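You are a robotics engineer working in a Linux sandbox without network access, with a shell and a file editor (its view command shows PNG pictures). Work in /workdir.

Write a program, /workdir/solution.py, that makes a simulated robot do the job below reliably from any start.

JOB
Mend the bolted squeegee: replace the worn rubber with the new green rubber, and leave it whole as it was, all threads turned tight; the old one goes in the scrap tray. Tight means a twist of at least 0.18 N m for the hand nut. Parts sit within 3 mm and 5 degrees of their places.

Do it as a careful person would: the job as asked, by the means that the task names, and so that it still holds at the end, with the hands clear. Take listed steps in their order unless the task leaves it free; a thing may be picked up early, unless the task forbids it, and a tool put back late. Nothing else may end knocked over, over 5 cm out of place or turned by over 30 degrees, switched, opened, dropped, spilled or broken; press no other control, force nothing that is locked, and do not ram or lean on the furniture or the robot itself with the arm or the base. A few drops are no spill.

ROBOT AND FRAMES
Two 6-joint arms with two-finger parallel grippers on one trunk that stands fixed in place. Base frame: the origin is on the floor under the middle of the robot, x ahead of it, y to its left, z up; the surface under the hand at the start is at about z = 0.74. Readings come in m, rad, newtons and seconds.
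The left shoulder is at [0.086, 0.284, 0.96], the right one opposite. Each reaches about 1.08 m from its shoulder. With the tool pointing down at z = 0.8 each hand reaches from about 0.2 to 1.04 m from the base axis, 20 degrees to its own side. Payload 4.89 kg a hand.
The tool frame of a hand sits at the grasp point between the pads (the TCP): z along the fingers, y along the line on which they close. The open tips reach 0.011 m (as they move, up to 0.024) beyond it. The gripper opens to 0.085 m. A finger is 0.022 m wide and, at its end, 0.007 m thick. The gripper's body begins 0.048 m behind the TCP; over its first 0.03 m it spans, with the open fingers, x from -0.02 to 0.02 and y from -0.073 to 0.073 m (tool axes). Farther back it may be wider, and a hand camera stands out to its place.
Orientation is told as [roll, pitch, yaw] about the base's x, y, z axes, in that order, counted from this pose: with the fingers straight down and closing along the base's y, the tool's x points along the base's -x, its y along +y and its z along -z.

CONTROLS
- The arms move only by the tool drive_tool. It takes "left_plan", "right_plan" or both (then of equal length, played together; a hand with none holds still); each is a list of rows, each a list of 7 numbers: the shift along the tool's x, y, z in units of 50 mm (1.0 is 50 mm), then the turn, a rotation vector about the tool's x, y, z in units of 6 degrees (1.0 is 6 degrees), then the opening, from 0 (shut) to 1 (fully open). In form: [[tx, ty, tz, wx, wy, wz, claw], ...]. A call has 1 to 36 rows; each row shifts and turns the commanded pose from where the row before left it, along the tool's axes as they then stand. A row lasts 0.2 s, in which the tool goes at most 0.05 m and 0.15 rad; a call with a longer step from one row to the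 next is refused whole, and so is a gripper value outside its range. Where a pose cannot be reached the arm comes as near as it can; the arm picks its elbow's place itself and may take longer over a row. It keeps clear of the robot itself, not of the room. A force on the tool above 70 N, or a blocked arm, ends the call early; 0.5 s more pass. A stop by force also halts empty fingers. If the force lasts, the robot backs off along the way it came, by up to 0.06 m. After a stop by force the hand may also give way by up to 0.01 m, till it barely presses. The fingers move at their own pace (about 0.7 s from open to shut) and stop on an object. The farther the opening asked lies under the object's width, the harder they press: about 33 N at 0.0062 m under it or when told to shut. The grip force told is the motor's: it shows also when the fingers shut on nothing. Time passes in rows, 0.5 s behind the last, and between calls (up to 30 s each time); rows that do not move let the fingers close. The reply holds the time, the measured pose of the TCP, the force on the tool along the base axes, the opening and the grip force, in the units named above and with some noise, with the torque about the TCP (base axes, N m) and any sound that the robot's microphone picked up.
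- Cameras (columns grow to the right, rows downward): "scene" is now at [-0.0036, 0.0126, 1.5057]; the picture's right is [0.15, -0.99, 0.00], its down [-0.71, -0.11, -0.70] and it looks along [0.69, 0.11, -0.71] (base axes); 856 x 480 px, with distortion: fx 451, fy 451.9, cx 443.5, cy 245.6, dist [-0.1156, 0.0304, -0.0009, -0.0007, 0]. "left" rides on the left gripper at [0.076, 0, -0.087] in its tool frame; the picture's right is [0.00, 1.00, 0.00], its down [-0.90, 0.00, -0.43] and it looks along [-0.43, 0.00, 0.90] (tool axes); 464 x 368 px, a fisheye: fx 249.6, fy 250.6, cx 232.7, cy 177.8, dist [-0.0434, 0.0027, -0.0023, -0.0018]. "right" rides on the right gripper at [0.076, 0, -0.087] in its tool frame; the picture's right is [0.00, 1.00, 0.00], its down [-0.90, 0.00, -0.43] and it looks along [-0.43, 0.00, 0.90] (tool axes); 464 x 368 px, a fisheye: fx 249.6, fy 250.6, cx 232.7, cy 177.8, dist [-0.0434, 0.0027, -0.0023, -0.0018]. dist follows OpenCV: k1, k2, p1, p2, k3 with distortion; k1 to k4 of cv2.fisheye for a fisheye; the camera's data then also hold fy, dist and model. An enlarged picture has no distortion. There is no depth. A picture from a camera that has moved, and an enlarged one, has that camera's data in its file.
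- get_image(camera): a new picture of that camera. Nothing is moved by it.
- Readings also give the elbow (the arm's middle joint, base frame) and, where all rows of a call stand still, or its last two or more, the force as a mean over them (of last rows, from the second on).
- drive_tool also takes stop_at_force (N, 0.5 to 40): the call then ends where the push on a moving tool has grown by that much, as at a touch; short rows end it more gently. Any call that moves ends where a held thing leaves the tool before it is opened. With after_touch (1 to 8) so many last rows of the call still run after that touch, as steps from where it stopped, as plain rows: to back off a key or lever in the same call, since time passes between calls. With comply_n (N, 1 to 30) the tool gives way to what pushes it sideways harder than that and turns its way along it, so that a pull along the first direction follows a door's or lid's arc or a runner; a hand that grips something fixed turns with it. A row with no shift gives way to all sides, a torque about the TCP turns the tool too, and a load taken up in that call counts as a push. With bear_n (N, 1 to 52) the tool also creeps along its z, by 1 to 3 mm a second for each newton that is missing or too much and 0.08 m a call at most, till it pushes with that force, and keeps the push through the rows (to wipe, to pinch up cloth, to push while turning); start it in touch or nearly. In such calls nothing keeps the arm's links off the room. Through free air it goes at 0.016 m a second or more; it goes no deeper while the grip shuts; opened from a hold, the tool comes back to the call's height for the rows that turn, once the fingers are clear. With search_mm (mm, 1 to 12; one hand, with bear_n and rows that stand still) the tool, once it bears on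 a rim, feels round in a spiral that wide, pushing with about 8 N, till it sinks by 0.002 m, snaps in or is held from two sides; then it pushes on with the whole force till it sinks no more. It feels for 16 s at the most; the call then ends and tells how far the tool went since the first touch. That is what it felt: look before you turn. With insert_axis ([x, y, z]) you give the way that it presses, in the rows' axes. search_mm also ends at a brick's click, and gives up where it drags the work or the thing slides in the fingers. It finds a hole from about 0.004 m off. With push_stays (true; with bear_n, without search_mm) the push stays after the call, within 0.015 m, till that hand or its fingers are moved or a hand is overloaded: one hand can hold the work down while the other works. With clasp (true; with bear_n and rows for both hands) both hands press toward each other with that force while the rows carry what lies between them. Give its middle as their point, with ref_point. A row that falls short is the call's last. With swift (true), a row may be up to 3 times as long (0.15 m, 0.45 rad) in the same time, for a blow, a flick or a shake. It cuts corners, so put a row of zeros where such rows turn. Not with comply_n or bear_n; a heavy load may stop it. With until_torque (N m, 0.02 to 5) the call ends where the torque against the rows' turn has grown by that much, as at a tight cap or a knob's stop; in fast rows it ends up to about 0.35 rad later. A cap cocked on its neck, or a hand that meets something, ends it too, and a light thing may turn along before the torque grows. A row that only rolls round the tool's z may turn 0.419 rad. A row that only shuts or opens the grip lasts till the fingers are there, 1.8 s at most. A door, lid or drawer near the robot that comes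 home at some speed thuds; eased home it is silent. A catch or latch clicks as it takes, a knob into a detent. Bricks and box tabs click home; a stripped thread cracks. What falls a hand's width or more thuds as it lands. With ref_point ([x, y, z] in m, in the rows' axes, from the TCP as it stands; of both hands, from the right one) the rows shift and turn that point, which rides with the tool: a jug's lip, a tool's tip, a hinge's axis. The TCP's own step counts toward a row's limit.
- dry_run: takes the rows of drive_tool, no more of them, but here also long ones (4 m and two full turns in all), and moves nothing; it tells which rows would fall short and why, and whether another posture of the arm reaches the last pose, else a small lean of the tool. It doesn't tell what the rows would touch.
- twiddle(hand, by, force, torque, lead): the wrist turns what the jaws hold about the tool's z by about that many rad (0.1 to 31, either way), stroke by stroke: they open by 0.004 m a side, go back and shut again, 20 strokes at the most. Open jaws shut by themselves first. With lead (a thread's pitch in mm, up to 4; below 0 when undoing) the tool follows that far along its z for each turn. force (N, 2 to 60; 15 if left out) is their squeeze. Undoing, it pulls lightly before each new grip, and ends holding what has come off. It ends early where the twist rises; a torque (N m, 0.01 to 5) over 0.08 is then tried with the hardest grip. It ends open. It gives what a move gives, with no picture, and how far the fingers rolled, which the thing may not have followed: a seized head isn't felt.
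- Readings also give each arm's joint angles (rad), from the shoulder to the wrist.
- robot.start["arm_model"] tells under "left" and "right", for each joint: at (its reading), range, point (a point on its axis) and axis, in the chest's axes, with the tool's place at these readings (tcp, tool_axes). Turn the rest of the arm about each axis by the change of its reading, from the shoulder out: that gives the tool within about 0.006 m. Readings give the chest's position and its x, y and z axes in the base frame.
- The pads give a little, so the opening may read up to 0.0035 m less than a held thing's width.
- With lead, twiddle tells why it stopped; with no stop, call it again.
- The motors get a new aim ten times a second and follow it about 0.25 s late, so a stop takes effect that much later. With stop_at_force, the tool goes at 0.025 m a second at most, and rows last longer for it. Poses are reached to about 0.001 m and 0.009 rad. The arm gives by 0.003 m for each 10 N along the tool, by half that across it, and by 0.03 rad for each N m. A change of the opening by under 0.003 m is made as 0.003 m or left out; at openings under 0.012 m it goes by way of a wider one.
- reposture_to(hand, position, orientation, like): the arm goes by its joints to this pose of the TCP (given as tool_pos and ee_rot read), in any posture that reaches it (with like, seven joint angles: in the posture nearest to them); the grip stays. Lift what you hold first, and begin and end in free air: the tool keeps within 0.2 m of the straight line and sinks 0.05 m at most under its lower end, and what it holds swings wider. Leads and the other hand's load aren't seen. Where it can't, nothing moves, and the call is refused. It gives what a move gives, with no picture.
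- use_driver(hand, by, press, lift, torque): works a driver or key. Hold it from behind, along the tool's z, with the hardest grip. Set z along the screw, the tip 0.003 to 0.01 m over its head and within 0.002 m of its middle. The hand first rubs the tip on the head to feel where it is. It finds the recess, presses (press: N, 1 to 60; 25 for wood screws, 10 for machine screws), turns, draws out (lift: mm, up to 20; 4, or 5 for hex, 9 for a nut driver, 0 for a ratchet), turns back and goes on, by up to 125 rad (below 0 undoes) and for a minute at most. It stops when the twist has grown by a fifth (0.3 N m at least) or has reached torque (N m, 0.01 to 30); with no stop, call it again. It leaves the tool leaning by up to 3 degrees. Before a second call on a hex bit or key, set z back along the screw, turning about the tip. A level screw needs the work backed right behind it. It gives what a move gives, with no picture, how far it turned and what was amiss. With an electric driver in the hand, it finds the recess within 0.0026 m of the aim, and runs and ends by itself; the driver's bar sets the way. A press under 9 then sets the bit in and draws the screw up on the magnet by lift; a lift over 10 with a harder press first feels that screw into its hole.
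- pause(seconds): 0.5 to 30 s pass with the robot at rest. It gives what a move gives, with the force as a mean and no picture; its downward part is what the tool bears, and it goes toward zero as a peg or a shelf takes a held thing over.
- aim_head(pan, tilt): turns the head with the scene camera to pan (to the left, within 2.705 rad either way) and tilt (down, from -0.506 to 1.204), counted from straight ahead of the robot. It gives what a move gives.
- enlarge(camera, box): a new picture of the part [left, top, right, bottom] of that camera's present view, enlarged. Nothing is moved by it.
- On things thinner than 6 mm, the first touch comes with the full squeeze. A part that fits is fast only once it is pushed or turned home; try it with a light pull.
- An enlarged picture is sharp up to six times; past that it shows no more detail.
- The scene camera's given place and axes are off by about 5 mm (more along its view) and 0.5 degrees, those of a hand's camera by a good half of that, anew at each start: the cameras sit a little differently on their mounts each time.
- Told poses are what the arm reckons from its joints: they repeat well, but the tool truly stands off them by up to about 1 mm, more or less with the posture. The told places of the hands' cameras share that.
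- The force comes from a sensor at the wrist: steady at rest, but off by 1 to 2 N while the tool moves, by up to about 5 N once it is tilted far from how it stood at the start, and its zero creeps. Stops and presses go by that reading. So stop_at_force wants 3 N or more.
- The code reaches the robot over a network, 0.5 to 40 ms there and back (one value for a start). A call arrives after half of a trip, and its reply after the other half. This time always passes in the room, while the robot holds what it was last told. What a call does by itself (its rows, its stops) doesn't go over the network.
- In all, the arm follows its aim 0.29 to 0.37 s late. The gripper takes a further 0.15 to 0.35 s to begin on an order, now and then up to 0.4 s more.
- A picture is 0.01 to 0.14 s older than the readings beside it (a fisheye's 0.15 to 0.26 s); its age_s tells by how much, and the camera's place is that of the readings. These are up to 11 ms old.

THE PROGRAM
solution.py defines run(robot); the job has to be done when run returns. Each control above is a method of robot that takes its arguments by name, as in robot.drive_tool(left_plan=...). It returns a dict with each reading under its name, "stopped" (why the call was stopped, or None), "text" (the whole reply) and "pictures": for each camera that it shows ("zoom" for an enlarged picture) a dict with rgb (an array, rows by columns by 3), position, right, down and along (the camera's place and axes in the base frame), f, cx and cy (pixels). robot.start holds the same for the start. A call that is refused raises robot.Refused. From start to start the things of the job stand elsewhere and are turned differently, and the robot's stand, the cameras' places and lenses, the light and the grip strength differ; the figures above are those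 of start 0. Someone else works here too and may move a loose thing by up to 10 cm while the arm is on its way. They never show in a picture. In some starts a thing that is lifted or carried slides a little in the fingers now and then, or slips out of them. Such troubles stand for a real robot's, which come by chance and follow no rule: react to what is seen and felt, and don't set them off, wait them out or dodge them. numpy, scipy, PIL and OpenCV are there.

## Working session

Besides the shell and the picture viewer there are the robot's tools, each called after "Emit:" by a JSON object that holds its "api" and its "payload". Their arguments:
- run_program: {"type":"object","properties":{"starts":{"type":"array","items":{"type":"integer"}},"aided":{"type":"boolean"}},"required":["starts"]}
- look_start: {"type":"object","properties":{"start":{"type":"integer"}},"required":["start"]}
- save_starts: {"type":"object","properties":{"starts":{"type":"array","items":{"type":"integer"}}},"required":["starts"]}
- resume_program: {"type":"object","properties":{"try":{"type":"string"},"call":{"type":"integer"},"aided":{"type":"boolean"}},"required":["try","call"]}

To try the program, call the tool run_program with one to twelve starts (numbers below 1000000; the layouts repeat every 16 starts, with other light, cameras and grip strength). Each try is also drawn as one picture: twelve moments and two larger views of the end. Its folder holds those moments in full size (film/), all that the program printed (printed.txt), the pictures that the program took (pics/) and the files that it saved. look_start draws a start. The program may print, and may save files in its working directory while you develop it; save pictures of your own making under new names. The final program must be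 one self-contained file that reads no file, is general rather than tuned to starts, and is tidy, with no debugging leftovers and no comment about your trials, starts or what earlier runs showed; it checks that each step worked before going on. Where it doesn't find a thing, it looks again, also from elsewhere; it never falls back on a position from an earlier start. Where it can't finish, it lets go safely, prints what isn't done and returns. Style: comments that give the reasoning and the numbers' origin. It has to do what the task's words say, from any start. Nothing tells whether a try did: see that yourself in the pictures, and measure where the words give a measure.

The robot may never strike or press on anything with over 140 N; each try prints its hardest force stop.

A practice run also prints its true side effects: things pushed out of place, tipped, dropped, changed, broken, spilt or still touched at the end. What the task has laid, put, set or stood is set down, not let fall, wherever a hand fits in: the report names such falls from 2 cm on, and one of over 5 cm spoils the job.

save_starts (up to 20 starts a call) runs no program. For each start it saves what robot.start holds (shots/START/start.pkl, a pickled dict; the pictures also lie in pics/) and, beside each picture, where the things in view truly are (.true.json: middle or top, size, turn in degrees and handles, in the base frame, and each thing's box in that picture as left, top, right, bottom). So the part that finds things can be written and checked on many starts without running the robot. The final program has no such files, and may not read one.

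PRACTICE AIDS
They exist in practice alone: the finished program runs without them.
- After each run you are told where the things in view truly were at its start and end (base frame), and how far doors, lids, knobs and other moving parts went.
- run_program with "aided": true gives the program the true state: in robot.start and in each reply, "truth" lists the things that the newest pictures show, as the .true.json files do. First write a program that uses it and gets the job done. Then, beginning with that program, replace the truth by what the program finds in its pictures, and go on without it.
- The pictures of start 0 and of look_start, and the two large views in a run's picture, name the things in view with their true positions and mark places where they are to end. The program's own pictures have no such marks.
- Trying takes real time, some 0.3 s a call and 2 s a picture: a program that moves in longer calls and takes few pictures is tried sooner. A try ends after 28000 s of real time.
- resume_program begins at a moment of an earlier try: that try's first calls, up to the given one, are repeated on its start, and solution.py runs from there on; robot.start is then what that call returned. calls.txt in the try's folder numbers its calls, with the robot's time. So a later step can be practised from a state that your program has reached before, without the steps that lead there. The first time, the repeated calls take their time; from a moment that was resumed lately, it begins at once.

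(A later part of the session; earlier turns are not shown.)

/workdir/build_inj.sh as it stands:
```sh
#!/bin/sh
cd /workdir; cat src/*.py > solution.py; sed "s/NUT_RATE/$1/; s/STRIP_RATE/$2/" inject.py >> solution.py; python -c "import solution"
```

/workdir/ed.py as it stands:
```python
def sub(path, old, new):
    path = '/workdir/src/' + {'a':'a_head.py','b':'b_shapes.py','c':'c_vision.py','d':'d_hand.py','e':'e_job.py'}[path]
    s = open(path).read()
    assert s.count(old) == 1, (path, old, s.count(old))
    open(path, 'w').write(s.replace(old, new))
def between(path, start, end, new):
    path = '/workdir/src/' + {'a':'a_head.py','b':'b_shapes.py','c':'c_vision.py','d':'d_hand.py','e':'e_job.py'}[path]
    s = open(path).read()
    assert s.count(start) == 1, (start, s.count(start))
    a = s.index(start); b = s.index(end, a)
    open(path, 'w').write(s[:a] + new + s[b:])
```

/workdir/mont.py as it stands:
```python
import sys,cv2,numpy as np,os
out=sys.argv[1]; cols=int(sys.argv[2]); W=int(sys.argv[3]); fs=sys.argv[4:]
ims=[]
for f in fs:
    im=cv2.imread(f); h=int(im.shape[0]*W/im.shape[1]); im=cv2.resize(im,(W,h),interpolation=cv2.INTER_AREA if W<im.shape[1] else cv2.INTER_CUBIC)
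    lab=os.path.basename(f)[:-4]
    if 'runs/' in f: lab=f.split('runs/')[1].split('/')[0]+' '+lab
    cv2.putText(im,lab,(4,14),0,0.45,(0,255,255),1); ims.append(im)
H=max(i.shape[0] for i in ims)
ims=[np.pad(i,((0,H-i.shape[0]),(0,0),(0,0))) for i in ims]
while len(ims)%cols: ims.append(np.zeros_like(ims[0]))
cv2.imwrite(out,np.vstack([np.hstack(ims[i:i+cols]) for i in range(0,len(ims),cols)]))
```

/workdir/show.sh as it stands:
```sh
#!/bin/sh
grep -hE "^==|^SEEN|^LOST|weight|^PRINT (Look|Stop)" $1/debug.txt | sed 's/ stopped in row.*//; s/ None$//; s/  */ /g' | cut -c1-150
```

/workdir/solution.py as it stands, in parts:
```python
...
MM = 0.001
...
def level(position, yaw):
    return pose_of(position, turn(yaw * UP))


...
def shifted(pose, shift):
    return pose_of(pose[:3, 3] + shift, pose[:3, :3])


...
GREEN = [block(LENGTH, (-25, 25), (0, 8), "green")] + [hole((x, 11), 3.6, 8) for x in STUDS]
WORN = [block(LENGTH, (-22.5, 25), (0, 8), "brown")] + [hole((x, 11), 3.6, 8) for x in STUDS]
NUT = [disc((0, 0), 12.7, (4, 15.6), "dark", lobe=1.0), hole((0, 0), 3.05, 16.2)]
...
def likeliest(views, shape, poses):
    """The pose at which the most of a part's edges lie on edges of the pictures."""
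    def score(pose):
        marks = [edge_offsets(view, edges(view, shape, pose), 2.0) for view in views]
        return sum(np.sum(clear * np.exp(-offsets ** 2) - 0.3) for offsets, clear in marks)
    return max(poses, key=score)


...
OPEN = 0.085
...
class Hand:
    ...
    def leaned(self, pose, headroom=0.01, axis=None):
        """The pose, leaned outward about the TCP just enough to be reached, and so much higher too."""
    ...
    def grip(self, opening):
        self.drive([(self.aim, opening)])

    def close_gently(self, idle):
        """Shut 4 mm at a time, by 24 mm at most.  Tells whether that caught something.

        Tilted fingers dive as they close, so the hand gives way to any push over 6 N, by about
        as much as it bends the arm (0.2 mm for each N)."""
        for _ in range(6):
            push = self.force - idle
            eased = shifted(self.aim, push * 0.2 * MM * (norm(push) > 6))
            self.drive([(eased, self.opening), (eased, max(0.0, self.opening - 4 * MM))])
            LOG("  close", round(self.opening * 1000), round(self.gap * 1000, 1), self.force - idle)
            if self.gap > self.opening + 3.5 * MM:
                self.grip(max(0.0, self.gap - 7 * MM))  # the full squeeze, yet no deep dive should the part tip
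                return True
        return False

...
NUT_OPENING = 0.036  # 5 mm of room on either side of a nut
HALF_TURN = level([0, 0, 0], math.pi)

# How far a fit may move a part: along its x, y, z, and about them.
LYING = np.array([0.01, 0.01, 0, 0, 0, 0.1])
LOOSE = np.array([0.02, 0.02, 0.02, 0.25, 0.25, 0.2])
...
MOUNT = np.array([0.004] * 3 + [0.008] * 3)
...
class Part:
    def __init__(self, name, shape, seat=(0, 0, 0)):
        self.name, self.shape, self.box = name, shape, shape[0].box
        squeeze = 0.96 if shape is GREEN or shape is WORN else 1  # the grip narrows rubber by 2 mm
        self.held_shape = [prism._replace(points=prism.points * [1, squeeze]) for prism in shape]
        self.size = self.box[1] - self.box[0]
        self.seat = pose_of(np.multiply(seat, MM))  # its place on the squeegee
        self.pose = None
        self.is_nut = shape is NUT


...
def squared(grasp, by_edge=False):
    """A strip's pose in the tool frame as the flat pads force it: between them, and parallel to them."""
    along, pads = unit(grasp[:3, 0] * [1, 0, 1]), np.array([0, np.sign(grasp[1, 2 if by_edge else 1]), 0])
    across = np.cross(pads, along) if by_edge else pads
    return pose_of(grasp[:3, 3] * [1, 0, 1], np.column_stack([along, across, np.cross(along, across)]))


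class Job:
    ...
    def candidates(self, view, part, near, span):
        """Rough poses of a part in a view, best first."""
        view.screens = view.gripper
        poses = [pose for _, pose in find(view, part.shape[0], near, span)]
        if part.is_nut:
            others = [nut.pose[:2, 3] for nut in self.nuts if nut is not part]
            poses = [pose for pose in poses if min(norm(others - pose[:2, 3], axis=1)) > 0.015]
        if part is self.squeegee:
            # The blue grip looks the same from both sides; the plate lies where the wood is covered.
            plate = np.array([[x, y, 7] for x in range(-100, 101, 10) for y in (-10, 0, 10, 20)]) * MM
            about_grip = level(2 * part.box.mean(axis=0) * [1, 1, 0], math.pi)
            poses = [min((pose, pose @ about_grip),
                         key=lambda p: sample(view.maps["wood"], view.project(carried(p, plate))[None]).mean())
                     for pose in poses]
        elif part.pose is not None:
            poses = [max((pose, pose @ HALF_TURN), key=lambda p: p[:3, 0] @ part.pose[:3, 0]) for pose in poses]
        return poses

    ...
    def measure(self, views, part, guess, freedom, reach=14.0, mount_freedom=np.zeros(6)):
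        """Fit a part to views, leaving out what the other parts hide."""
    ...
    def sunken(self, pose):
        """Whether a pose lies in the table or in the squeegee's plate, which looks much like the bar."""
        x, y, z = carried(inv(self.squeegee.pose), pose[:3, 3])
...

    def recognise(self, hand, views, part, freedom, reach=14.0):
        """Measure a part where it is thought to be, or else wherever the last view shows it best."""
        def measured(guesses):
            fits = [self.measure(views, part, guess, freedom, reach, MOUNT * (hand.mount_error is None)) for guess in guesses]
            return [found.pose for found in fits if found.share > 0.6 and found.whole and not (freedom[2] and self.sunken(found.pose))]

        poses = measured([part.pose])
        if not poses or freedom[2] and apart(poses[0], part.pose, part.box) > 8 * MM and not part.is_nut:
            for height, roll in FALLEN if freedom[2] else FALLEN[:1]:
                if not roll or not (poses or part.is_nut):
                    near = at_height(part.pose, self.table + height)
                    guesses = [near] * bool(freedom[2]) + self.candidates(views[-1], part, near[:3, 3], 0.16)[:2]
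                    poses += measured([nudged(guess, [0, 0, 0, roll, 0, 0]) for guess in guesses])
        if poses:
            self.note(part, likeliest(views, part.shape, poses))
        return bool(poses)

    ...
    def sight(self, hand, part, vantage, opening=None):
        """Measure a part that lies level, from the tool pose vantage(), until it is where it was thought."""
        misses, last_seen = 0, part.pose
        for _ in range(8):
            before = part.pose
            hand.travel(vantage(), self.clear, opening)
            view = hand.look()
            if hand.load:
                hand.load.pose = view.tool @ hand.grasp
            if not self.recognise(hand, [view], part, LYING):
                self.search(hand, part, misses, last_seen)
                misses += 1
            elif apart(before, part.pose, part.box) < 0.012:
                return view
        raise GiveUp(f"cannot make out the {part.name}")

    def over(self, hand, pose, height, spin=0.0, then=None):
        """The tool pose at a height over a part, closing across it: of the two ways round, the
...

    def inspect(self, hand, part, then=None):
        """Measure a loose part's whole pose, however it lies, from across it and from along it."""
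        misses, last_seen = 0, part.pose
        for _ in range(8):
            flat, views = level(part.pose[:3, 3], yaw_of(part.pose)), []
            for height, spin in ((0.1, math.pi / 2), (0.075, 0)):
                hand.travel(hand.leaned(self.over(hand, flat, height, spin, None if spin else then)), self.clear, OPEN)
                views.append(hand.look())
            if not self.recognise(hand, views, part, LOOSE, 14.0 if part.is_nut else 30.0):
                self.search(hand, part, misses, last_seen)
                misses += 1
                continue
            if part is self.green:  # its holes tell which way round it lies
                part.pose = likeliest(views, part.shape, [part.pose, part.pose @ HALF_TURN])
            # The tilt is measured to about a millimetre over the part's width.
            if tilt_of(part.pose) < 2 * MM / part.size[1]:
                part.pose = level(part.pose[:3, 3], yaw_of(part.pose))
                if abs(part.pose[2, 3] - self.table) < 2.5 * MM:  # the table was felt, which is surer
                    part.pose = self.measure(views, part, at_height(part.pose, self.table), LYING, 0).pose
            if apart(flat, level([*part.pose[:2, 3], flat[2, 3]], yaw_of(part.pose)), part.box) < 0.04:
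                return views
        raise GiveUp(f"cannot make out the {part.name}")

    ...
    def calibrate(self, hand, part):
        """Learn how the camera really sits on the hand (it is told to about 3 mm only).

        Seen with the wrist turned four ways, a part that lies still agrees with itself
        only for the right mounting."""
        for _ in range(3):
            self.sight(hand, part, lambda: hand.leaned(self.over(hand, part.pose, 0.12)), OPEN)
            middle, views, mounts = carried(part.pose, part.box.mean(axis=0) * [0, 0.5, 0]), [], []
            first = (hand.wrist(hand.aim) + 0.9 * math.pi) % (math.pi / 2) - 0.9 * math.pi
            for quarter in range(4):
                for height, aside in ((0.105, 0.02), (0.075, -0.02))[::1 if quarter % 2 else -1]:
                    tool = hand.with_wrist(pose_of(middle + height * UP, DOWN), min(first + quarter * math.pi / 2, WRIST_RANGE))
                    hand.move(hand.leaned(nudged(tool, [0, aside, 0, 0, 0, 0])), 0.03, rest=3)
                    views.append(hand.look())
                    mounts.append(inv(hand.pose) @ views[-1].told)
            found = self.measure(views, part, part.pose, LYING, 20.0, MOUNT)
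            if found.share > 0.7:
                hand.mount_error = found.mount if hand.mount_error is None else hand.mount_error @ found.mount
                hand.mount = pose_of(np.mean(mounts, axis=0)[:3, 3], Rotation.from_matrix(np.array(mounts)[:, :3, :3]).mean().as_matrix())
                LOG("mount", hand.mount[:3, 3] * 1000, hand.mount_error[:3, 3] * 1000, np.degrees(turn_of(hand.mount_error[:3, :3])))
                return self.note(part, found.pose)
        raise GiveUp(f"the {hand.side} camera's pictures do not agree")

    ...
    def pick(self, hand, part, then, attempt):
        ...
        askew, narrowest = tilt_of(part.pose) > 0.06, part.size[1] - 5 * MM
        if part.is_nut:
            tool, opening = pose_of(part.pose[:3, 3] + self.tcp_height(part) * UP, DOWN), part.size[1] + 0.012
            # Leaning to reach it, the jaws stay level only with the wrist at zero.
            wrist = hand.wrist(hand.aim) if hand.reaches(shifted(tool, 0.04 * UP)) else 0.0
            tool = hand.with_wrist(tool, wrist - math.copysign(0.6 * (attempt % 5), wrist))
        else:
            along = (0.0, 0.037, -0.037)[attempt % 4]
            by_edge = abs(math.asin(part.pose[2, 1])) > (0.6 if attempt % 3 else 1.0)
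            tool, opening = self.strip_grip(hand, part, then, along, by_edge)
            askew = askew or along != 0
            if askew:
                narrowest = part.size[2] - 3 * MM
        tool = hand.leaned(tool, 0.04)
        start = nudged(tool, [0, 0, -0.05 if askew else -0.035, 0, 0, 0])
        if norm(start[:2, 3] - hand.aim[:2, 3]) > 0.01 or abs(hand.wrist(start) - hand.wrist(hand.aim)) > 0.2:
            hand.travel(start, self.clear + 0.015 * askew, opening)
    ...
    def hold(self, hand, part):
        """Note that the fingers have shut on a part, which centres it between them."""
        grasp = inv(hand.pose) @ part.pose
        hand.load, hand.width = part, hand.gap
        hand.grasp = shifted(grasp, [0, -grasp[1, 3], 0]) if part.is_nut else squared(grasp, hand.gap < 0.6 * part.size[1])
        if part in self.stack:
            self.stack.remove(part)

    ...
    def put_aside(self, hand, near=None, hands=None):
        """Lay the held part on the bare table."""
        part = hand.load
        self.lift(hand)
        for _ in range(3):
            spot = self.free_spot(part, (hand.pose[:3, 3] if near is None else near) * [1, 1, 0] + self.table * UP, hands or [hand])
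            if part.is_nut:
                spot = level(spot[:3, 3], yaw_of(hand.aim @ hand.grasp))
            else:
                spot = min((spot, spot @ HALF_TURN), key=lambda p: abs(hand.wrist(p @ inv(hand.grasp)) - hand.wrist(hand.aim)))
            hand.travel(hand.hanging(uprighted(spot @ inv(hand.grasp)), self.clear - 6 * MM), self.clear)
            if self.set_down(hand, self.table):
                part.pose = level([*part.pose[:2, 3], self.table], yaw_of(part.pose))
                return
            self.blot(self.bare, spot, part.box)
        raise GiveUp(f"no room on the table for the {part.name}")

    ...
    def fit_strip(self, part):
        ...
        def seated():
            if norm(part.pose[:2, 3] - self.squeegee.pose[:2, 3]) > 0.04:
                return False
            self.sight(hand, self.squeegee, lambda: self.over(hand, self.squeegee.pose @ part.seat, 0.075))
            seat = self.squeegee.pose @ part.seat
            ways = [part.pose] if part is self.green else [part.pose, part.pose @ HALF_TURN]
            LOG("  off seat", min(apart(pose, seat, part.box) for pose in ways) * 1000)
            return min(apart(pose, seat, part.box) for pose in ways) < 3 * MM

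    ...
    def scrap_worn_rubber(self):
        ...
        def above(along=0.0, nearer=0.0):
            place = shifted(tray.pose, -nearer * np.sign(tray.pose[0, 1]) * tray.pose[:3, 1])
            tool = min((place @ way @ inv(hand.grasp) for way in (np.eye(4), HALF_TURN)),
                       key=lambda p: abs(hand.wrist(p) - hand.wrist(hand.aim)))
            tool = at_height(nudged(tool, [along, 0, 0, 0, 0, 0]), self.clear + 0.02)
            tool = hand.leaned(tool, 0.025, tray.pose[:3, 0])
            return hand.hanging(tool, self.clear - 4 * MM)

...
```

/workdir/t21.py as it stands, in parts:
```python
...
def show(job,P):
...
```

```bash
cd /workdir && cat > tmp/e2.py <<'EOF'
import sys; sys.path.insert(0,'/workdir')
from ed import *
sub('d','''                self.grip(max(0.0, self.gap - 7 * MM))  # the full squeeze, yet no deep dive should the part tip
''','''                # 7 mm more give the full squeeze, yet no deep dive should a wide part tip between the pads.
                self.grip(self.gap - 7 * MM if self.gap > 0.02 else 0.0)
''')
sub('e','''        grasp = inv(hand.pose) @ part.pose
        hand.load, hand.width = part, hand.gap
        hand.grasp = shifted(grasp, [0, -grasp[1, 3], 0]) if part.is_nut else squared(grasp, hand.gap < 0.6 * part.size[1])
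''','''        grasp, by_edge = inv(hand.pose) @ part.pose, hand.gap < 0.5 * part.size[1]
        hand.load, hand.width = part, part.size[2] if by_edge else hand.gap
        hand.grasp = shifted(grasp, [0, -grasp[1, 3], 0]) if part.is_nut else squared(grasp, by_edge)
''')
sub('e','''> (0.6 if attempt % 3 else 1.0)''','''> (0.6 if attempt % 3 else 0.8)''')
sub('e','''    def recognise(self, hand, views, part, freedom, reach=14.0):
        """Measure a part where it is thought to be, or else wherever the last view shows it best."""
        def measured(guesses):
            fits = [self.measure(views, part, guess, freedom, reach, MOUNT * (hand.mount_error is None)) for guess in guesses]
            return [found.pose for found in fits if found.share > 0.6 and found.whole and not (freedom[2] and self.sunken(found.pose))]
''','''    def recognise(self, hand, views, part, freedom, misses, reach=14.0):
        """Measure a part where it is thought to be, or else wherever the last view shows it best.

        A true fit mostly shows over 0.8 of the outline, a false one under 0.3.  Deep shadow can hide a
        whole side, so the more often a part was missed, the less of it has to show."""
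        enough = max(0.35, 0.6 - 0.05 * misses)

        def measured(guesses):
            fits = [self.measure(views, part, guess, freedom, reach, MOUNT * (hand.mount_error is None)) for guess in guesses]
            return [found.pose for found in fits if found.share > enough and found.whole and not (freedom[2] and self.sunken(found.pose))]
''')
sub('e','''            if not self.recognise(hand, [view], part, LYING):''','''            if not self.recognise(hand, [view], part, LYING, misses):''')
sub('e','''self.recognise(hand, views, part, LOOSE, 14.0 if part.is_nut else 30.0):''','''self.recognise(hand, views, part, LOOSE, misses, 14.0 if part.is_nut else 30.0):''')
sub('e','''        misses, last_seen = 0, part.pose
        for _ in range(8):
            before''','''        misses, last_seen = 0, part.pose
        for _ in range(10):
            before''')
sub('e','''        misses, last_seen = 0, part.pose
        for _ in range(8):
            flat''','''        misses, last_seen = 0, part.pose
        for _ in range(10):
            flat''')
sub('e','''        for _ in range(3):
            self.sight(hand, part, lambda: hand.leaned(self.over(hand, part.pose, 0.12)), OPEN)''','''        for enough in (0.7, 0.55, 0.4):
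            self.sight(hand, part, lambda: hand.leaned(self.over(hand, part.pose, 0.12)), OPEN)''')
sub('e','''            if found.share > 0.7:''','''            if found.share > enough:''')
sub('e','''            if part is self.green:  # its holes tell which way round it lies
                part.pose = likeliest(views, part.shape, [part.pose, part.pose @ HALF_TURN])
''','''            if part.is_rubber:  # its holes tell which way round it lies
                part.pose = likeliest(views, part.shape, [part.pose, part.pose @ part.half_turn])
''')
sub('e','''        squeeze = 0.96 if shape is GREEN or shape is WORN else 1  # the grip narrows rubber by 2 mm
''','''        self.is_nut, self.is_rubber = shape is NUT, shape is GREEN or shape is WORN
        squeeze = 0.96 if self.is_rubber else 1  # the grip narrows rubber by 2 mm
''')
sub('e','''        self.pose = None
        self.is_nut = shape is NUT
''','''        self.half_turn = level(self.box.sum(axis=0) * [1, 1, 0], math.pi)  # about its middle
        self.pose = None
''')
sub('e','''            about_grip = level(2 * part.box.mean(axis=0) * [1, 1, 0], math.pi)
            poses = [min((pose, pose @ about_grip),''','''            poses = [min((pose, pose @ part.half_turn),''')
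sub('e','''max((pose, pose @ HALF_TURN), key''','''max((pose, pose @ part.half_turn), key''')
sub('e','''min((spot, spot @ HALF_TURN), key''','''min((spot, spot @ part.half_turn), key''')
sub('e','''            ways = [part.pose] if part is self.green else [part.pose, part.pose @ HALF_TURN]''','''            ways = [part.pose] if part.is_rubber else [part.pose, part.pose @ part.half_turn]''')
sub('e','''for way in (np.eye(4), HALF_TURN))''','''for way in (np.eye(4), tray.half_turn))''')
sub('e','''HALF_TURN = level([0, 0, 0], math.pi)
''','')
EOF
python tmp/e2.py && grep -n HALF_TURN src/*.py; ./build_inj.sh 0 0.1; python -m pyflakes solution.py 2>&1 | head
```

```text
python3.13: No module named pyflakes
```

Emit:
{"api": "run_program", "payload": {"starts": [1,14,0,2,4,6,8,11,15,5], "aided": true}}

```text
start 1: the program ran to its end; ended at 1206 s after 668 calls; force stops 0; side effects: none; picture: runs/031_start1/film.png
truly, at the start (base frame, m): squeegee handle middle [0.904, 0.218, 0.758], turned -98.0 degrees; green rubber middle [0.911, 0.569, 0.765], turned -123.0 degrees; clamp bar middle [0.876, 0.222, 0.76], turned -98.0 degrees; hand nut middle [0.886, 0.297, 0.773], turned -98.0 degrees; hand nut middle [0.876, 0.222, 0.773], turned -98.0 degrees; hand nut middle [0.866, 0.148, 0.773], turned -98.0 degrees; worn rubber middle [0.865, 0.224, 0.751], turned -98.0 degrees; scrap tray top [0.97, -0.127, 0.744], turned -90.0 degrees; spares board middle [0.911, 0.569, 0.75], turned -123.0 degrees; scrap tray middle [0.97, -0.127, 0.755], turned -90.0 degrees
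truly, at the end (base frame, m): squeegee handle middle [0.908, 0.217, 0.758], turned -98.0 degrees; green rubber middle [0.869, 0.223, 0.751], turned -98.0 degrees; clamp bar middle [0.868, 0.237, 0.767], turned -98.0 degrees; hand nut middle [0.7, 0.3, 0.748], turned 66.0 degrees; hand nut middle [0.661, 0.219, 0.748], turned 87.0 degrees; hand nut middle [0.624, 0.172, 0.753], turned -96.0 degrees; worn rubber middle [0.975, -0.13, 0.748], turned -91.0 degrees; scrap tray top [0.97, -0.127, 0.744], turned -90.0 degrees; folded teal t-shirt middle [0.755, -0.529, 0.792], turned -90.0 degrees; folded teal t-shirt middle [0.762, -0.523, 0.771], turned -89.0 degrees; folded teal t-shirt middle [0.754, -0.531, 0.75], turned -91.0 degrees
Stopped: the left hand cannot reach [1.12 0.25 0.88].
Not done: put on the clamp bar.

start 14: the program ran to its end; ended at 1239 s after 691 calls; force stops 0; side effects: none; picture: runs/031_start14/film.png
truly, at the start (base frame, m): squeegee handle middle [0.888, 0.199, 0.758], turned -85.0 degrees; green rubber middle [0.805, 0.475, 0.765], turned -87.0 degrees; clamp bar middle [0.86, 0.197, 0.76], turned -85.0 degrees; hand nut middle [0.854, 0.272, 0.773], turned -85.0 degrees; hand nut middle [0.86, 0.197, 0.773], turned -85.0 degrees; hand nut middle [0.866, 0.122, 0.773], turned -85.0 degrees; worn rubber middle [0.849, 0.196, 0.751], turned -85.0 degrees; scrap tray top [0.843, -0.104, 0.744], turned -95.0 degrees; spares board middle [0.805, 0.475, 0.75], turned -87.0 degrees; scrap tray middle [0.843, -0.104, 0.755], turned -95.0 degrees
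truly, at the end (base frame, m): squeegee handle middle [0.908, 0.205, 0.758], turned -86.0 degrees; green rubber middle [0.869, 0.202, 0.751], turned -86.0 degrees; clamp bar middle [0.879, 0.204, 0.76], turned -86.0 degrees; hand nut middle [0.68, 0.27, 0.748], turned 80.0 degrees; hand nut middle [0.68, 0.19, 0.748], turned 80.0 degrees; hand nut middle [0.679, 0.11, 0.748], turned 80.0 degrees; worn rubber middle [0.843, -0.107, 0.748], turned -96.0 degrees; scrap tray top [0.845, -0.104, 0.744], turned -95.0 degrees; squeegee leaflet middle [1.088, 0.211, 0.873], turned -89.0 degrees; folded teal t-shirt middle [0.655, -0.529, 0.792], turned -90.0 degrees; folded teal t-shirt middle [0.662, -0.523, 0.771], turned -89.0 degrees; folded teal t-shirt middle [0.654, -0.531, 0.75], turned -91.0 degrees; spares board middle [0.805, 0.475, 0.75], turned -87.0 degrees; scrap tray middle [0.845, -0.104, 0.755], turned -95.0 degrees
The squeegee is mended.

start 0: the program ran to its end; ended at 1111 s after 610 calls; force stops 0; side effects: none; picture: runs/031_start0/film.png
truly, at the start (base frame, m): squeegee handle middle [0.73, 0.096, 0.758], turned -135.0 degrees; green rubber middle [0.863, 0.429, 0.765], turned -108.0 degrees; clamp bar middle [0.71, 0.116, 0.76], turned -135.0 degrees; hand nut middle [0.762, 0.169, 0.773], turned -135.0 degrees; hand nut middle [0.71, 0.116, 0.773], turned -135.0 degrees; hand nut middle [0.657, 0.063, 0.773], turned -135.0 degrees; worn rubber middle [0.702, 0.124, 0.751], turned -135.0 degrees; scrap tray top [0.841, -0.184, 0.744], turned -84.0 degrees; scrap tray middle [0.841, -0.184, 0.755], turned -84.0 degrees; folded teal t-shirt middle [0.655, -0.579, 0.792], turned -90.0 degrees; folded teal t-shirt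 middle [0.662, -0.573, 0.771], turned -89.0 degrees; folded teal t-shirt middle [0.654, -0.581, 0.75], turned -91.0 degrees; spares board middle [0.863, 0.429, 0.75], turned -108.0 degrees
truly, at the end (base frame, m): squeegee handle middle [0.725, 0.105, 0.758], turned -133.0 degrees; green rubber middle [0.697, 0.131, 0.751], turned -133.0 degrees; clamp bar middle [0.704, 0.124, 0.76], turned -132.0 degrees; hand nut middle [0.529, 0.171, 0.748], turned 27.0 degrees; hand nut middle [0.529, 0.08, 0.748], turned 28.0 degrees; hand nut middle [0.53, -0.008, 0.748], turned 32.0 degrees; worn rubber middle [0.841, -0.187, 0.748], turned -84.0 degrees; scrap tray top [0.841, -0.184, 0.744], turned -84.0 degrees; folded teal t-shirt middle [0.655, -0.579, 0.792], turned -90.0 degrees; folded teal t-shirt middle [0.662, -0.573, 0.771], turned -89.0 degrees; folded teal t-shirt middle [0.654, -0.581, 0.75], turned -91.0 degrees; scrap tray middle [0.841, -0.184, 0.755], turned -84.0 degrees; spares board middle [0.865, 0.428, 0.75], turned -108.0 degrees; squeegee leaflet middle [1.084, 0.142, 0.873], turned -92.0 degrees
The squeegee is mended.

start 2: the program ran to its end; ended at 1036 s after 595 calls; force stops 0; side effects: none; picture: runs/031_start2/film.png
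truly, at the start (base frame, m): squeegee handle middle [0.828, 0.097, 0.758], turned -140.0 degrees; green rubber middle [0.984, 0.442, 0.765], turned -103.0 degrees; clamp bar middle [0.809, 0.119, 0.76], turned -140.0 degrees; hand nut middle [0.867, 0.167, 0.773], turned -140.0 degrees; hand nut middle [0.809, 0.119, 0.773], turned -140.0 degrees; hand nut middle [0.752, 0.07, 0.773], turned -140.0 degrees; worn rubber middle [0.802, 0.127, 0.751], turned -140.0 degrees; scrap tray top [0.912, -0.209, 0.744], turned -93.0 degrees; scrap tray middle [0.912, -0.209, 0.755], turned -93.0 degrees
truly, at the end (base frame, m): squeegee handle middle [0.827, 0.099, 0.758], turned -140.0 degrees; green rubber middle [0.802, 0.129, 0.751], turned -140.0 degrees; clamp bar middle [0.809, 0.122, 0.76], turned -140.0 degrees; hand nut middle [0.63, 0.169, 0.748], turned 25.0 degrees; hand nut middle [0.631, 0.08, 0.748], turned 24.0 degrees; hand nut middle [0.631, -0.01, 0.748], turned 24.0 degrees; worn rubber middle [0.91, -0.212, 0.748], turned -93.0 degrees; scrap tray top [0.912, -0.209, 0.744], turned -93.0 degrees; folded teal t-shirt middle [0.755, -0.629, 0.792], turned -90.0 degrees; folded teal t-shirt middle [0.762, -0.623, 0.771], turned -89.0 degrees; folded teal t-shirt middle [0.754, -0.631, 0.75], turned -91.0 degrees; scrap tray middle [0.912, -0.209, 0.755], turned -93.0 degrees; squeegee leaflet middle [1.165, 0.007, 0.873], turned -93.0 degrees; spares board middle [0.986, 0.442, 0.75], turned -103.0 degrees
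The squeegee is mended.

start 4: the program ran to its end; ended at 1112 s after 617 calls; force stops 0; side effects: none; picture: runs/031_start4/film.png
truly, at the start (base frame, m): squeegee handle middle [0.775, 0.12, 0.758], turned -123.0 degrees; green rubber middle [0.847, 0.402, 0.765], turned -108.0 degrees; clamp bar middle [0.751, 0.136, 0.76], turned -123.0 degrees; hand nut middle [0.793, 0.198, 0.773], turned -123.0 degrees; hand nut middle [0.751, 0.136, 0.773], turned -123.0 degrees; hand nut middle [0.71, 0.073, 0.773], turned -123.0 degrees; worn rubber middle [0.742, 0.142, 0.751], turned -123.0 degrees; scrap tray top [0.825, -0.242, 0.744], turned -96.0 degrees; scrap tray middle [0.825, -0.242, 0.755], turned -96.0 degrees; spares board middle [0.847, 0.402, 0.75], turned -108.0 degrees
truly, at the end (base frame, m): squeegee handle middle [0.776, 0.121, 0.758], turned -123.0 degrees; green rubber middle [0.744, 0.141, 0.751], turned -123.0 degrees; clamp bar middle [0.752, 0.136, 0.76], turned -123.0 degrees; hand nut middle [0.57, 0.201, 0.748], turned 40.0 degrees; hand nut middle [0.57, 0.111, 0.748], turned 42.0 degrees; hand nut middle [0.571, 0.02, 0.748], turned 44.0 degrees; worn rubber middle [0.823, -0.245, 0.748], turned -96.0 degrees; scrap tray top [0.825, -0.242, 0.744], turned -96.0 degrees; folded teal t-shirt middle [0.655, -0.629, 0.792], turned -90.0 degrees; folded teal t-shirt middle [0.662, -0.623, 0.771], turned -89.0 degrees; spares board middle [0.846, 0.402, 0.75], turned -108.0 degrees; folded teal t-shirt middle [0.654, -0.631, 0.75], turned -91.0 degrees; squeegee leaflet middle [1.065, -0.003, 0.873], turned -87.0 degrees; scrap tray middle [0.825, -0.242, 0.755], turned -96.0 degrees
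The squeegee is mended.

start 6: the program ran to its end; ended at 965 s after 536 calls; force stops 0; side effects: none; picture: runs/031_start6/film.png
truly, at the start (base frame, m): squeegee handle middle [0.762, 0.251, 0.758], turned -109.0 degrees; green rubber middle [0.871, 0.565, 0.765], turned -78.0 degrees; clamp bar middle [0.735, 0.26, 0.76], turned -109.0 degrees; hand nut middle [0.759, 0.331, 0.773], turned -109.0 degrees; hand nut middle [0.735, 0.26, 0.773], turned -109.0 degrees; hand nut middle [0.711, 0.189, 0.773], turned -109.0 degrees; worn rubber middle [0.724, 0.263, 0.751], turned -109.0 degrees; scrap tray top [0.88, -0.066, 0.744], turned -71.0 degrees; spares board middle [0.871, 0.565, 0.75], turned -78.0 degrees
truly, at the end (base frame, m): squeegee handle middle [0.76, 0.254, 0.758], turned -108.0 degrees; green rubber middle [0.722, 0.266, 0.751], turned -107.0 degrees; clamp bar middle [0.733, 0.263, 0.76], turned -108.0 degrees; hand nut middle [0.559, 0.33, 0.748], turned 57.0 degrees; hand nut middle [0.56, 0.251, 0.748], turned 59.0 degrees; hand nut middle [0.559, 0.171, 0.748], turned 56.0 degrees; worn rubber middle [0.882, -0.067, 0.748], turned -71.0 degrees; scrap tray top [0.88, -0.067, 0.744], turned -71.0 degrees; folded teal t-shirt middle [0.705, -0.479, 0.792], turned -90.0 degrees; folded teal t-shirt middle [0.712, -0.473, 0.771], turned -89.0 degrees; folded teal t-shirt middle [0.704, -0.481, 0.75], turned -91.0 degrees; spares board middle [0.872, 0.566, 0.75], turned -78.0 degrees; scrap tray middle [0.88, -0.067, 0.755], turned -71.0 degrees; squeegee leaflet middle [1.121, 0.24, 0.873], turned -96.0 degrees
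The squeegee is mended.

start 8: the program ran to its end; ended at 1317 s after 740 calls; force stops 0; side effects: none; picture: runs/031_start8/film.png
truly, at the start (base frame, m): squeegee handle middle [0.901, 0.208, 0.758], turned -64.0 degrees; green rubber middle [0.983, 0.509, 0.765], turned -106.0 degrees; clamp bar middle [0.876, 0.195, 0.76], turned -64.0 degrees; hand nut middle [0.842, 0.263, 0.773], turned -64.0 degrees; hand nut middle [0.876, 0.195, 0.773], turned -64.0 degrees; hand nut middle [0.909, 0.128, 0.773], turned -64.0 degrees; worn rubber middle [0.866, 0.191, 0.751], turned -64.0 degrees; scrap tray top [0.995, -0.092, 0.744], turned -105.0 degrees
truly, at the end (base frame, m): squeegee handle middle [0.907, 0.212, 0.758], turned -63.0 degrees; green rubber middle [0.872, 0.195, 0.751], turned -63.0 degrees; clamp bar middle [0.881, 0.199, 0.76], turned -63.0 degrees; hand nut middle [0.7, 0.259, 0.748], turned 100.0 degrees; hand nut middle [0.7, 0.169, 0.748], turned 101.0 degrees; hand nut middle [0.7, 0.08, 0.748], turned 101.0 degrees; worn rubber middle [1.008, -0.098, 0.748], turned -105.0 degrees; scrap tray top [0.996, -0.092, 0.744], turned -105.0 degrees; scrap tray middle [0.996, -0.092, 0.755], turned -105.0 degrees; spares board middle [0.984, 0.509, 0.75], turned -106.0 degrees; squeegee leaflet middle [1.232, 0.14, 0.873], turned -88.0 degrees; folded teal t-shirt middle [0.805, -0.529, 0.792], turned -90.0 degrees; folded teal t-shirt middle [0.812, -0.523, 0.771], turned -89.0 degrees; folded teal t-shirt middle [0.804, -0.531, 0.75], turned -91.0 degrees
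The squeegee is mended.

start 11: the program ran to its end; ended at 1541 s after 826 calls; force stops 0; side effects: none; picture: runs/031_start11/film.png
truly, at the start (base frame, m): squeegee handle middle [0.801, 0.08, 0.758], turned -108.0 degrees; green rubber middle [0.947, 0.401, 0.765], turned -73.0 degrees; clamp bar middle [0.774, 0.089, 0.76], turned -108.0 degrees; hand nut middle [0.797, 0.16, 0.773], turned -108.0 degrees; hand nut middle [0.774, 0.089, 0.773], turned -108.0 degrees; hand nut middle [0.75, 0.018, 0.773], turned -108.0 degrees; worn rubber middle [0.763, 0.092, 0.751], turned -108.0 degrees; scrap tray top [0.91, -0.24, 0.744], turned -73.0 degrees
truly, at the end (base frame, m): squeegee handle middle [0.807, 0.083, 0.758], turned -103.0 degrees; green rubber middle [0.769, 0.092, 0.751], turned -103.0 degrees; clamp bar middle [0.779, 0.089, 0.76], turned -103.0 degrees; hand nut middle [0.599, 0.16, 0.748], turned 55.0 degrees; hand nut middle [0.601, 0.08, 0.748], turned 54.0 degrees; hand nut middle [0.6, 0.001, 0.748], turned 57.0 degrees; worn rubber middle [0.911, -0.237, 0.748], turned -74.0 degrees; scrap tray top [0.91, -0.24, 0.744], turned -73.0 degrees; folded teal t-shirt middle [0.755, -0.679, 0.792], turned -90.0 degrees; folded teal t-shirt middle [0.762, -0.673, 0.771], turned -89.0 degrees; spares board middle [0.946, 0.401, 0.75], turned -73.0 degrees; scrap tray middle [0.91, -0.24, 0.755], turned -73.0 degrees; squeegee leaflet middle [1.146, 0.008, 0.873], turned -83.0 degrees; folded teal t-shirt middle [0.754, -0.681, 0.75], turned -91.0 degrees
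The squeegee is mended.

start 15: the program ran to its end; ended at 1178 s after 660 calls; force stops 0; side effects: none; picture: runs/031_start15/film.png
truly, at the start (base frame, m): squeegee handle middle [0.815, 0.215, 0.758], turned -137.0 degrees; green rubber middle [0.848, 0.57, 0.765], turned -112.0 degrees; clamp bar middle [0.796, 0.236, 0.76], turned -137.0 degrees; hand nut middle [0.851, 0.287, 0.773], turned -137.0 degrees; hand nut middle [0.796, 0.236, 0.773], turned -137.0 degrees; hand nut middle [0.741, 0.184, 0.773], turned -137.0 degrees; worn rubber middle [0.788, 0.244, 0.751], turned -137.0 degrees; scrap tray top [0.9, -0.121, 0.744], turned -92.0 degrees; spares board middle [0.848, 0.57, 0.75], turned -112.0 degrees; scrap tray middle [0.9, -0.121, 0.755], turned -92.0 degrees
truly, at the end (base frame, m): squeegee handle middle [0.829, 0.2, 0.758], turned -140.0 degrees; green rubber middle [0.803, 0.229, 0.751], turned -140.0 degrees; clamp bar middle [0.811, 0.221, 0.76], turned -140.0 degrees; hand nut middle [0.62, 0.28, 0.748], turned 29.0 degrees; hand nut middle [0.62, 0.19, 0.748], turned 28.0 degrees; hand nut middle [0.62, 0.1, 0.748], turned 27.0 degrees; worn rubber middle [0.903, -0.123, 0.748], turned -92.0 degrees; scrap tray top [0.901, -0.121, 0.744], turned -91.0 degrees; folded teal t-shirt middle [0.655, -0.529, 0.792], turned -90.0 degrees; squeegee leaflet middle [1.078, 0.205, 0.873], turned -90.0 degrees; folded teal t-shirt middle [0.662, -0.523, 0.771], turned -89.0 degrees; folded teal t-shirt middle [0.654, -0.531, 0.75], turned -91.0 degrees; spares board middle [0.847, 0.57, 0.75], turned -112.0 degrees; scrap tray middle [0.901, -0.121, 0.755], turned -91.0 degrees
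The squeegee is mended.

start 5: the program ran to its end; ended at 1232 s after 667 calls; force stops 0; side effects: none; picture: runs/031_start5/film.png
truly, at the start (base frame, m): squeegee handle middle [0.697, 0.201, 0.758], turned -136.0 degrees; green rubber middle [0.834, 0.498, 0.765], turned -76.0 degrees; clamp bar middle [0.677, 0.222, 0.76], turned -136.0 degrees; hand nut middle [0.731, 0.274, 0.773], turned -136.0 degrees; hand nut middle [0.677, 0.222, 0.773], turned -136.0 degrees; hand nut middle [0.623, 0.17, 0.773], turned -136.0 degrees; worn rubber middle [0.669, 0.23, 0.751], turned -136.0 degrees; scrap tray top [0.835, -0.116, 0.744], turned -88.0 degrees; scrap tray middle [0.835, -0.116, 0.755], turned -88.0 degrees
truly, at the end (base frame, m): squeegee handle middle [0.703, 0.194, 0.758], turned -136.0 degrees; green rubber middle [0.675, 0.222, 0.751], turned -136.0 degrees; clamp bar middle [0.683, 0.214, 0.76], turned -136.0 degrees; hand nut middle [0.5, 0.269, 0.748], turned 31.0 degrees; hand nut middle [0.499, 0.179, 0.748], turned 28.0 degrees; hand nut middle [0.505, 0.093, 0.748], turned 27.0 degrees; worn rubber middle [0.836, -0.119, 0.748], turned -88.0 degrees; scrap tray top [0.835, -0.116, 0.744], turned -88.0 degrees; folded teal t-shirt middle [0.655, -0.529, 0.792], turned -90.0 degrees; folded teal t-shirt middle [0.662, -0.523, 0.771], turned -89.0 degrees; folded teal t-shirt middle [0.654, -0.531, 0.75], turned -91.0 degrees; spares board middle [0.834, 0.498, 0.75], turned -76.0 degrees; scrap tray middle [0.835, -0.116, 0.755], turned -88.0 degrees; squeegee leaflet middle [1.061, 0.095, 0.873], turned -91.0 degrees
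The squeegee is mended.
```

```bash
cd /workdir && ls runs | tail -11 | tr '\n' ' '; echo; ./show.sh runs/031_start1 | tail -42
```

```text
030_start9 031_start0 031_start1 031_start11 031_start14 031_start15 031_start2 031_start4 031_start5 031_start6 031_start8 
SEEN worn rubber rel [371. 37. 0.] 6 pitch 0 roll 0 | off [-1.3 0.6 -0.1] true tilt 0 fit 97
 weight worn rubber 2.15 gap 0.0479 attempt 0
SEEN worn rubber rel [335. 144. 4.] 6 pitch 0 roll 0 | off [-0.4 0.7 -0.1] true tilt 0 fit 110
== put on the green rubber 518.5
SEEN green rubber rel [-349. -15. 21.] -25 pitch 0 roll 0 | off [-0.8 0.8 -0.1] true tilt 0 fit 122
LOST INJ green rubber 741.3 [0.91 0.57 0.81] 
SEEN green rubber rel [-349. -14. 21.] -25 pitch 0 roll 0 | off [-0.7 1.2 0.3] true tilt 0 fit 123
 weight green rubber 1.51 gap 0.0479 attempt 0
LOST INJ green rubber 767.5 [0.9 0.45 0.81] 
SEEN green rubber rel [-280. -12. 20.] -20 pitch -10 roll 1 | off [-0.4 0.7 0.2] true tilt 10 fit 135
 weight green rubber 1.3 gap 0.0479 attempt 0
LOST the green rubber was laid flat, to be taken squarely 824.0 [0.61 0.5 0.79] 
SEEN green rubber rel [-239. -303. 0.] 8 pitch 0 roll 0 | off [-1. 0.2 -0.1] true tilt 0 fit 137
 weight green rubber 1.3 gap 0.0479 attempt 0
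LOST INJ green rubber 853.5 [0.87 0.22 0.81] 
SEEN green rubber rel [-11. -26. 4.] 0 pitch 0 roll 11 | off [-0.4 1.2 0.6] true tilt 11 fit 148
LOST the fingers met something beside the green rubber 876.6 [0.85 0.24 0.79]
SEEN green rubber rel [-11. -27. 5.] 0 pitch 0 roll 12 | off [-0.4 1.2 0.4] true tilt 11 fit 150
 weight green rubber 1.43 gap 0.0483 attempt 1
LOST the green rubber was laid flat, to be taken squarely 926.3 [0.6 0.16 0.79] 
SEEN green rubber rel [ 60. -275. 0.] 8 pitch 0 roll 0 | off [-0.5 0.2 -0.1] true tilt 0 fit 153
 weight green rubber 1.59 gap 0.0479 attempt 0
LOST INJ green rubber 953.5 [0.75 0.21 0.81] 
SEEN green rubber rel [ 36. -169. 16.] 5 pitch 0 roll 0 | off [-0.6 0.5 0.2] true tilt 0 fit 165
 weight green rubber 1.58 gap 0.0479 attempt 0
LOST INJ green rubber 990.1 [0.76 0.21 0.81] 
SEEN green rubber rel [ 33. -124. 0.] 0 pitch 0 roll 0 | off [-0.2 1.1 -0.1] true tilt 0 fit 177
 weight green rubber 1.79 gap 0.0479 attempt 0
SEEN green rubber rel [ 0. -10. 7.] 0 pitch 0 roll 0 | off [-0.3 1.1 0.2] true tilt 0 fit 181
== put on the clamp bar 1047.8
SEEN clamp bar rel [-292. -222. 0.] 8 pitch 0 roll 0 | off [-0.7 0.9 -0.1] true tilt 0 fit 184
 weight clamp bar 1.84 gap 0.0241 attempt 0
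LOST INJ clamp bar 1072.1 [0.82 0.32 0.81] 
SEEN clamp bar rel [-124. -92. 0.] 4 pitch 0 roll 0 | off [-0.7 1.3 -0.1] true tilt 0 fit 196
 weight clamp bar 1.92 gap 0.0241 attempt 0
LOST INJ clamp bar 1101.9 [0.88 0.22 0.81] 
PRINT Looking for the clamp bar.
PRINT Looking for the clamp bar.
PRINT Looking for the clamp bar.
PRINT Looking for the clamp bar.
SEEN clamp bar rel [-58. 233. 36.] -24 pitch 5 roll -5 | off [-251.4 -8.4 -13.7] true tilt 90 fit 271
PRINT Stopped: the left hand cannot reach [1.12 0.25 0.88].
```

View /workdir/runs/031_start1/film.png

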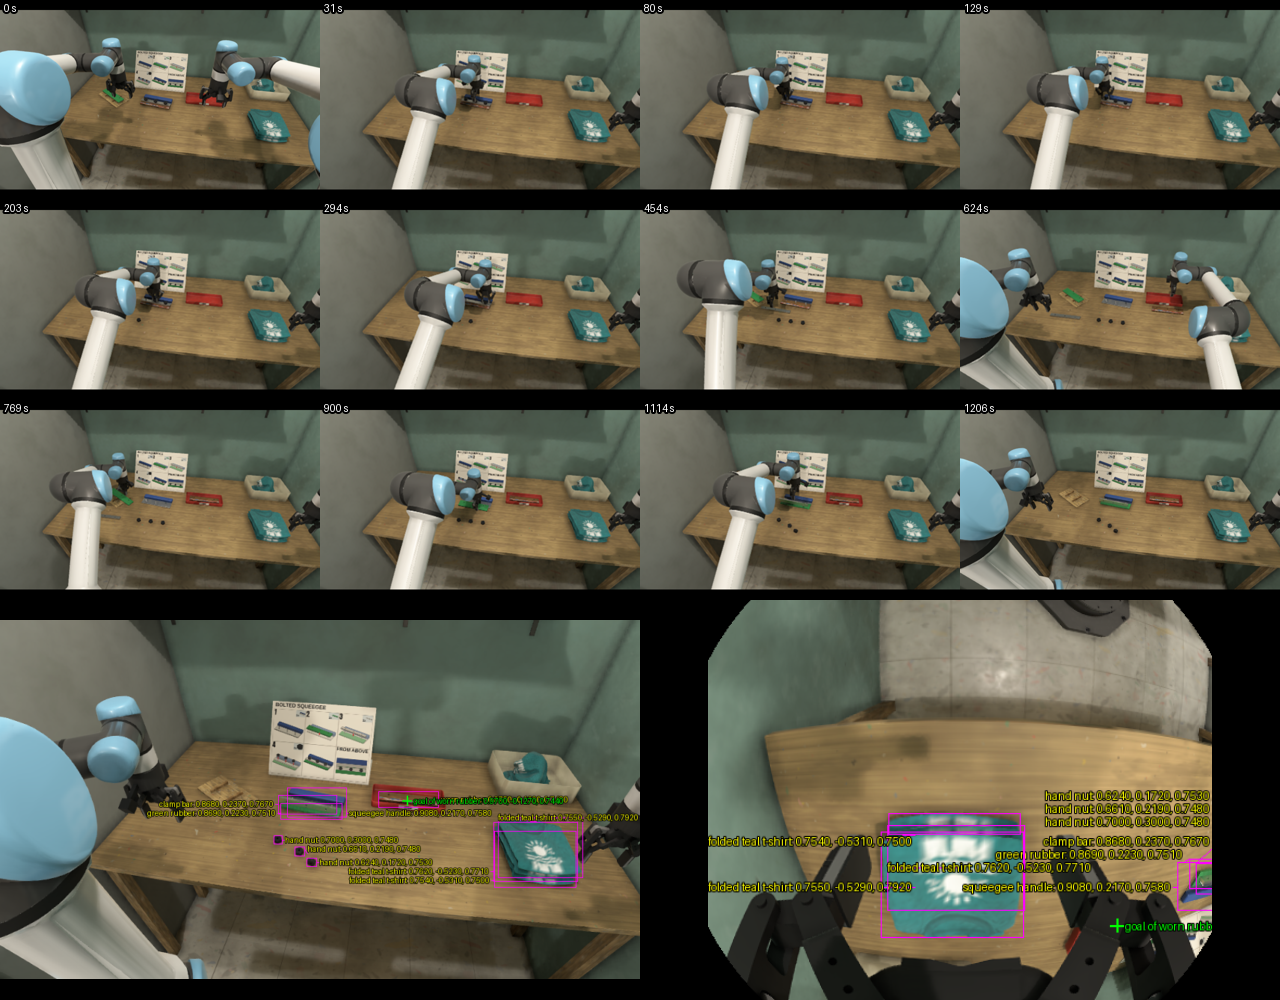

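```bash
cd /workdir && for d in 031_start1 028_start12; do ls runs/$d/pics | grep png | tail -24 | tr '\n' ' '; echo; grep -h "squeegee n" runs/$d/debug.txt | tail -1; grep -h "^mount" runs/$d/debug.txt | head -1; grep -h "^LOST" runs/$d/debug.txt | tail -1; done; python mont.py tmp/m.png 8 300 $(ls runs/031_start1/pics/*_left.png | tail -16) $(ls runs/028_start12/pics/*_left.png | tail -16)
```

```text
613_left.png 624_left.png 627_left.png 630_left.png 634_left.png 638_left.png 643_left.png 651_left.png 654_left.png 660_left.png 668_left.png 672_left.png 676_left.png 679_left.png 682_left.png 686_left.png 689_left.png 692_left.png 698_scene.png 702_left.png 705_left.png 710_scene.png 713_left.png 717_left.png 
  fit182 squeegee n1 share 1.00  [879.84 220.42 740.12] yaw -97.98 tilt 0.0
mount [ 76.31  -0.   -86.96] [-3.11  3.17  1.97] [-0.34 -0.08 -0.15]
LOST INJ clamp bar 1101.9 [0.88 0.22 0.81] 
617_left.png 620_left.png 623_left.png 633_left.png 637_left.png 640_left.png 644_left.png 647_left.png 652_left.png 660_left.png 663_left.png 667_left.png 670_left.png 673_left.png 678_left.png 681_left.png 684_left.png 689_scene.png 692_left.png 696_left.png 703_scene.png 706_left.png 709_left.png 715_scene.png 
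  fit161 squeegee n1 share 0.97  [823.23 105.15 740.12] yaw -38.15 tilt 0.0
mount [ 76.3   -0.05 -86.97] [-1.21 -0.92 -0.16] [-0.18  0.1   0.01]
LOST INJ clamp bar 1088.7 [0.82 0.11 0.81] 
```

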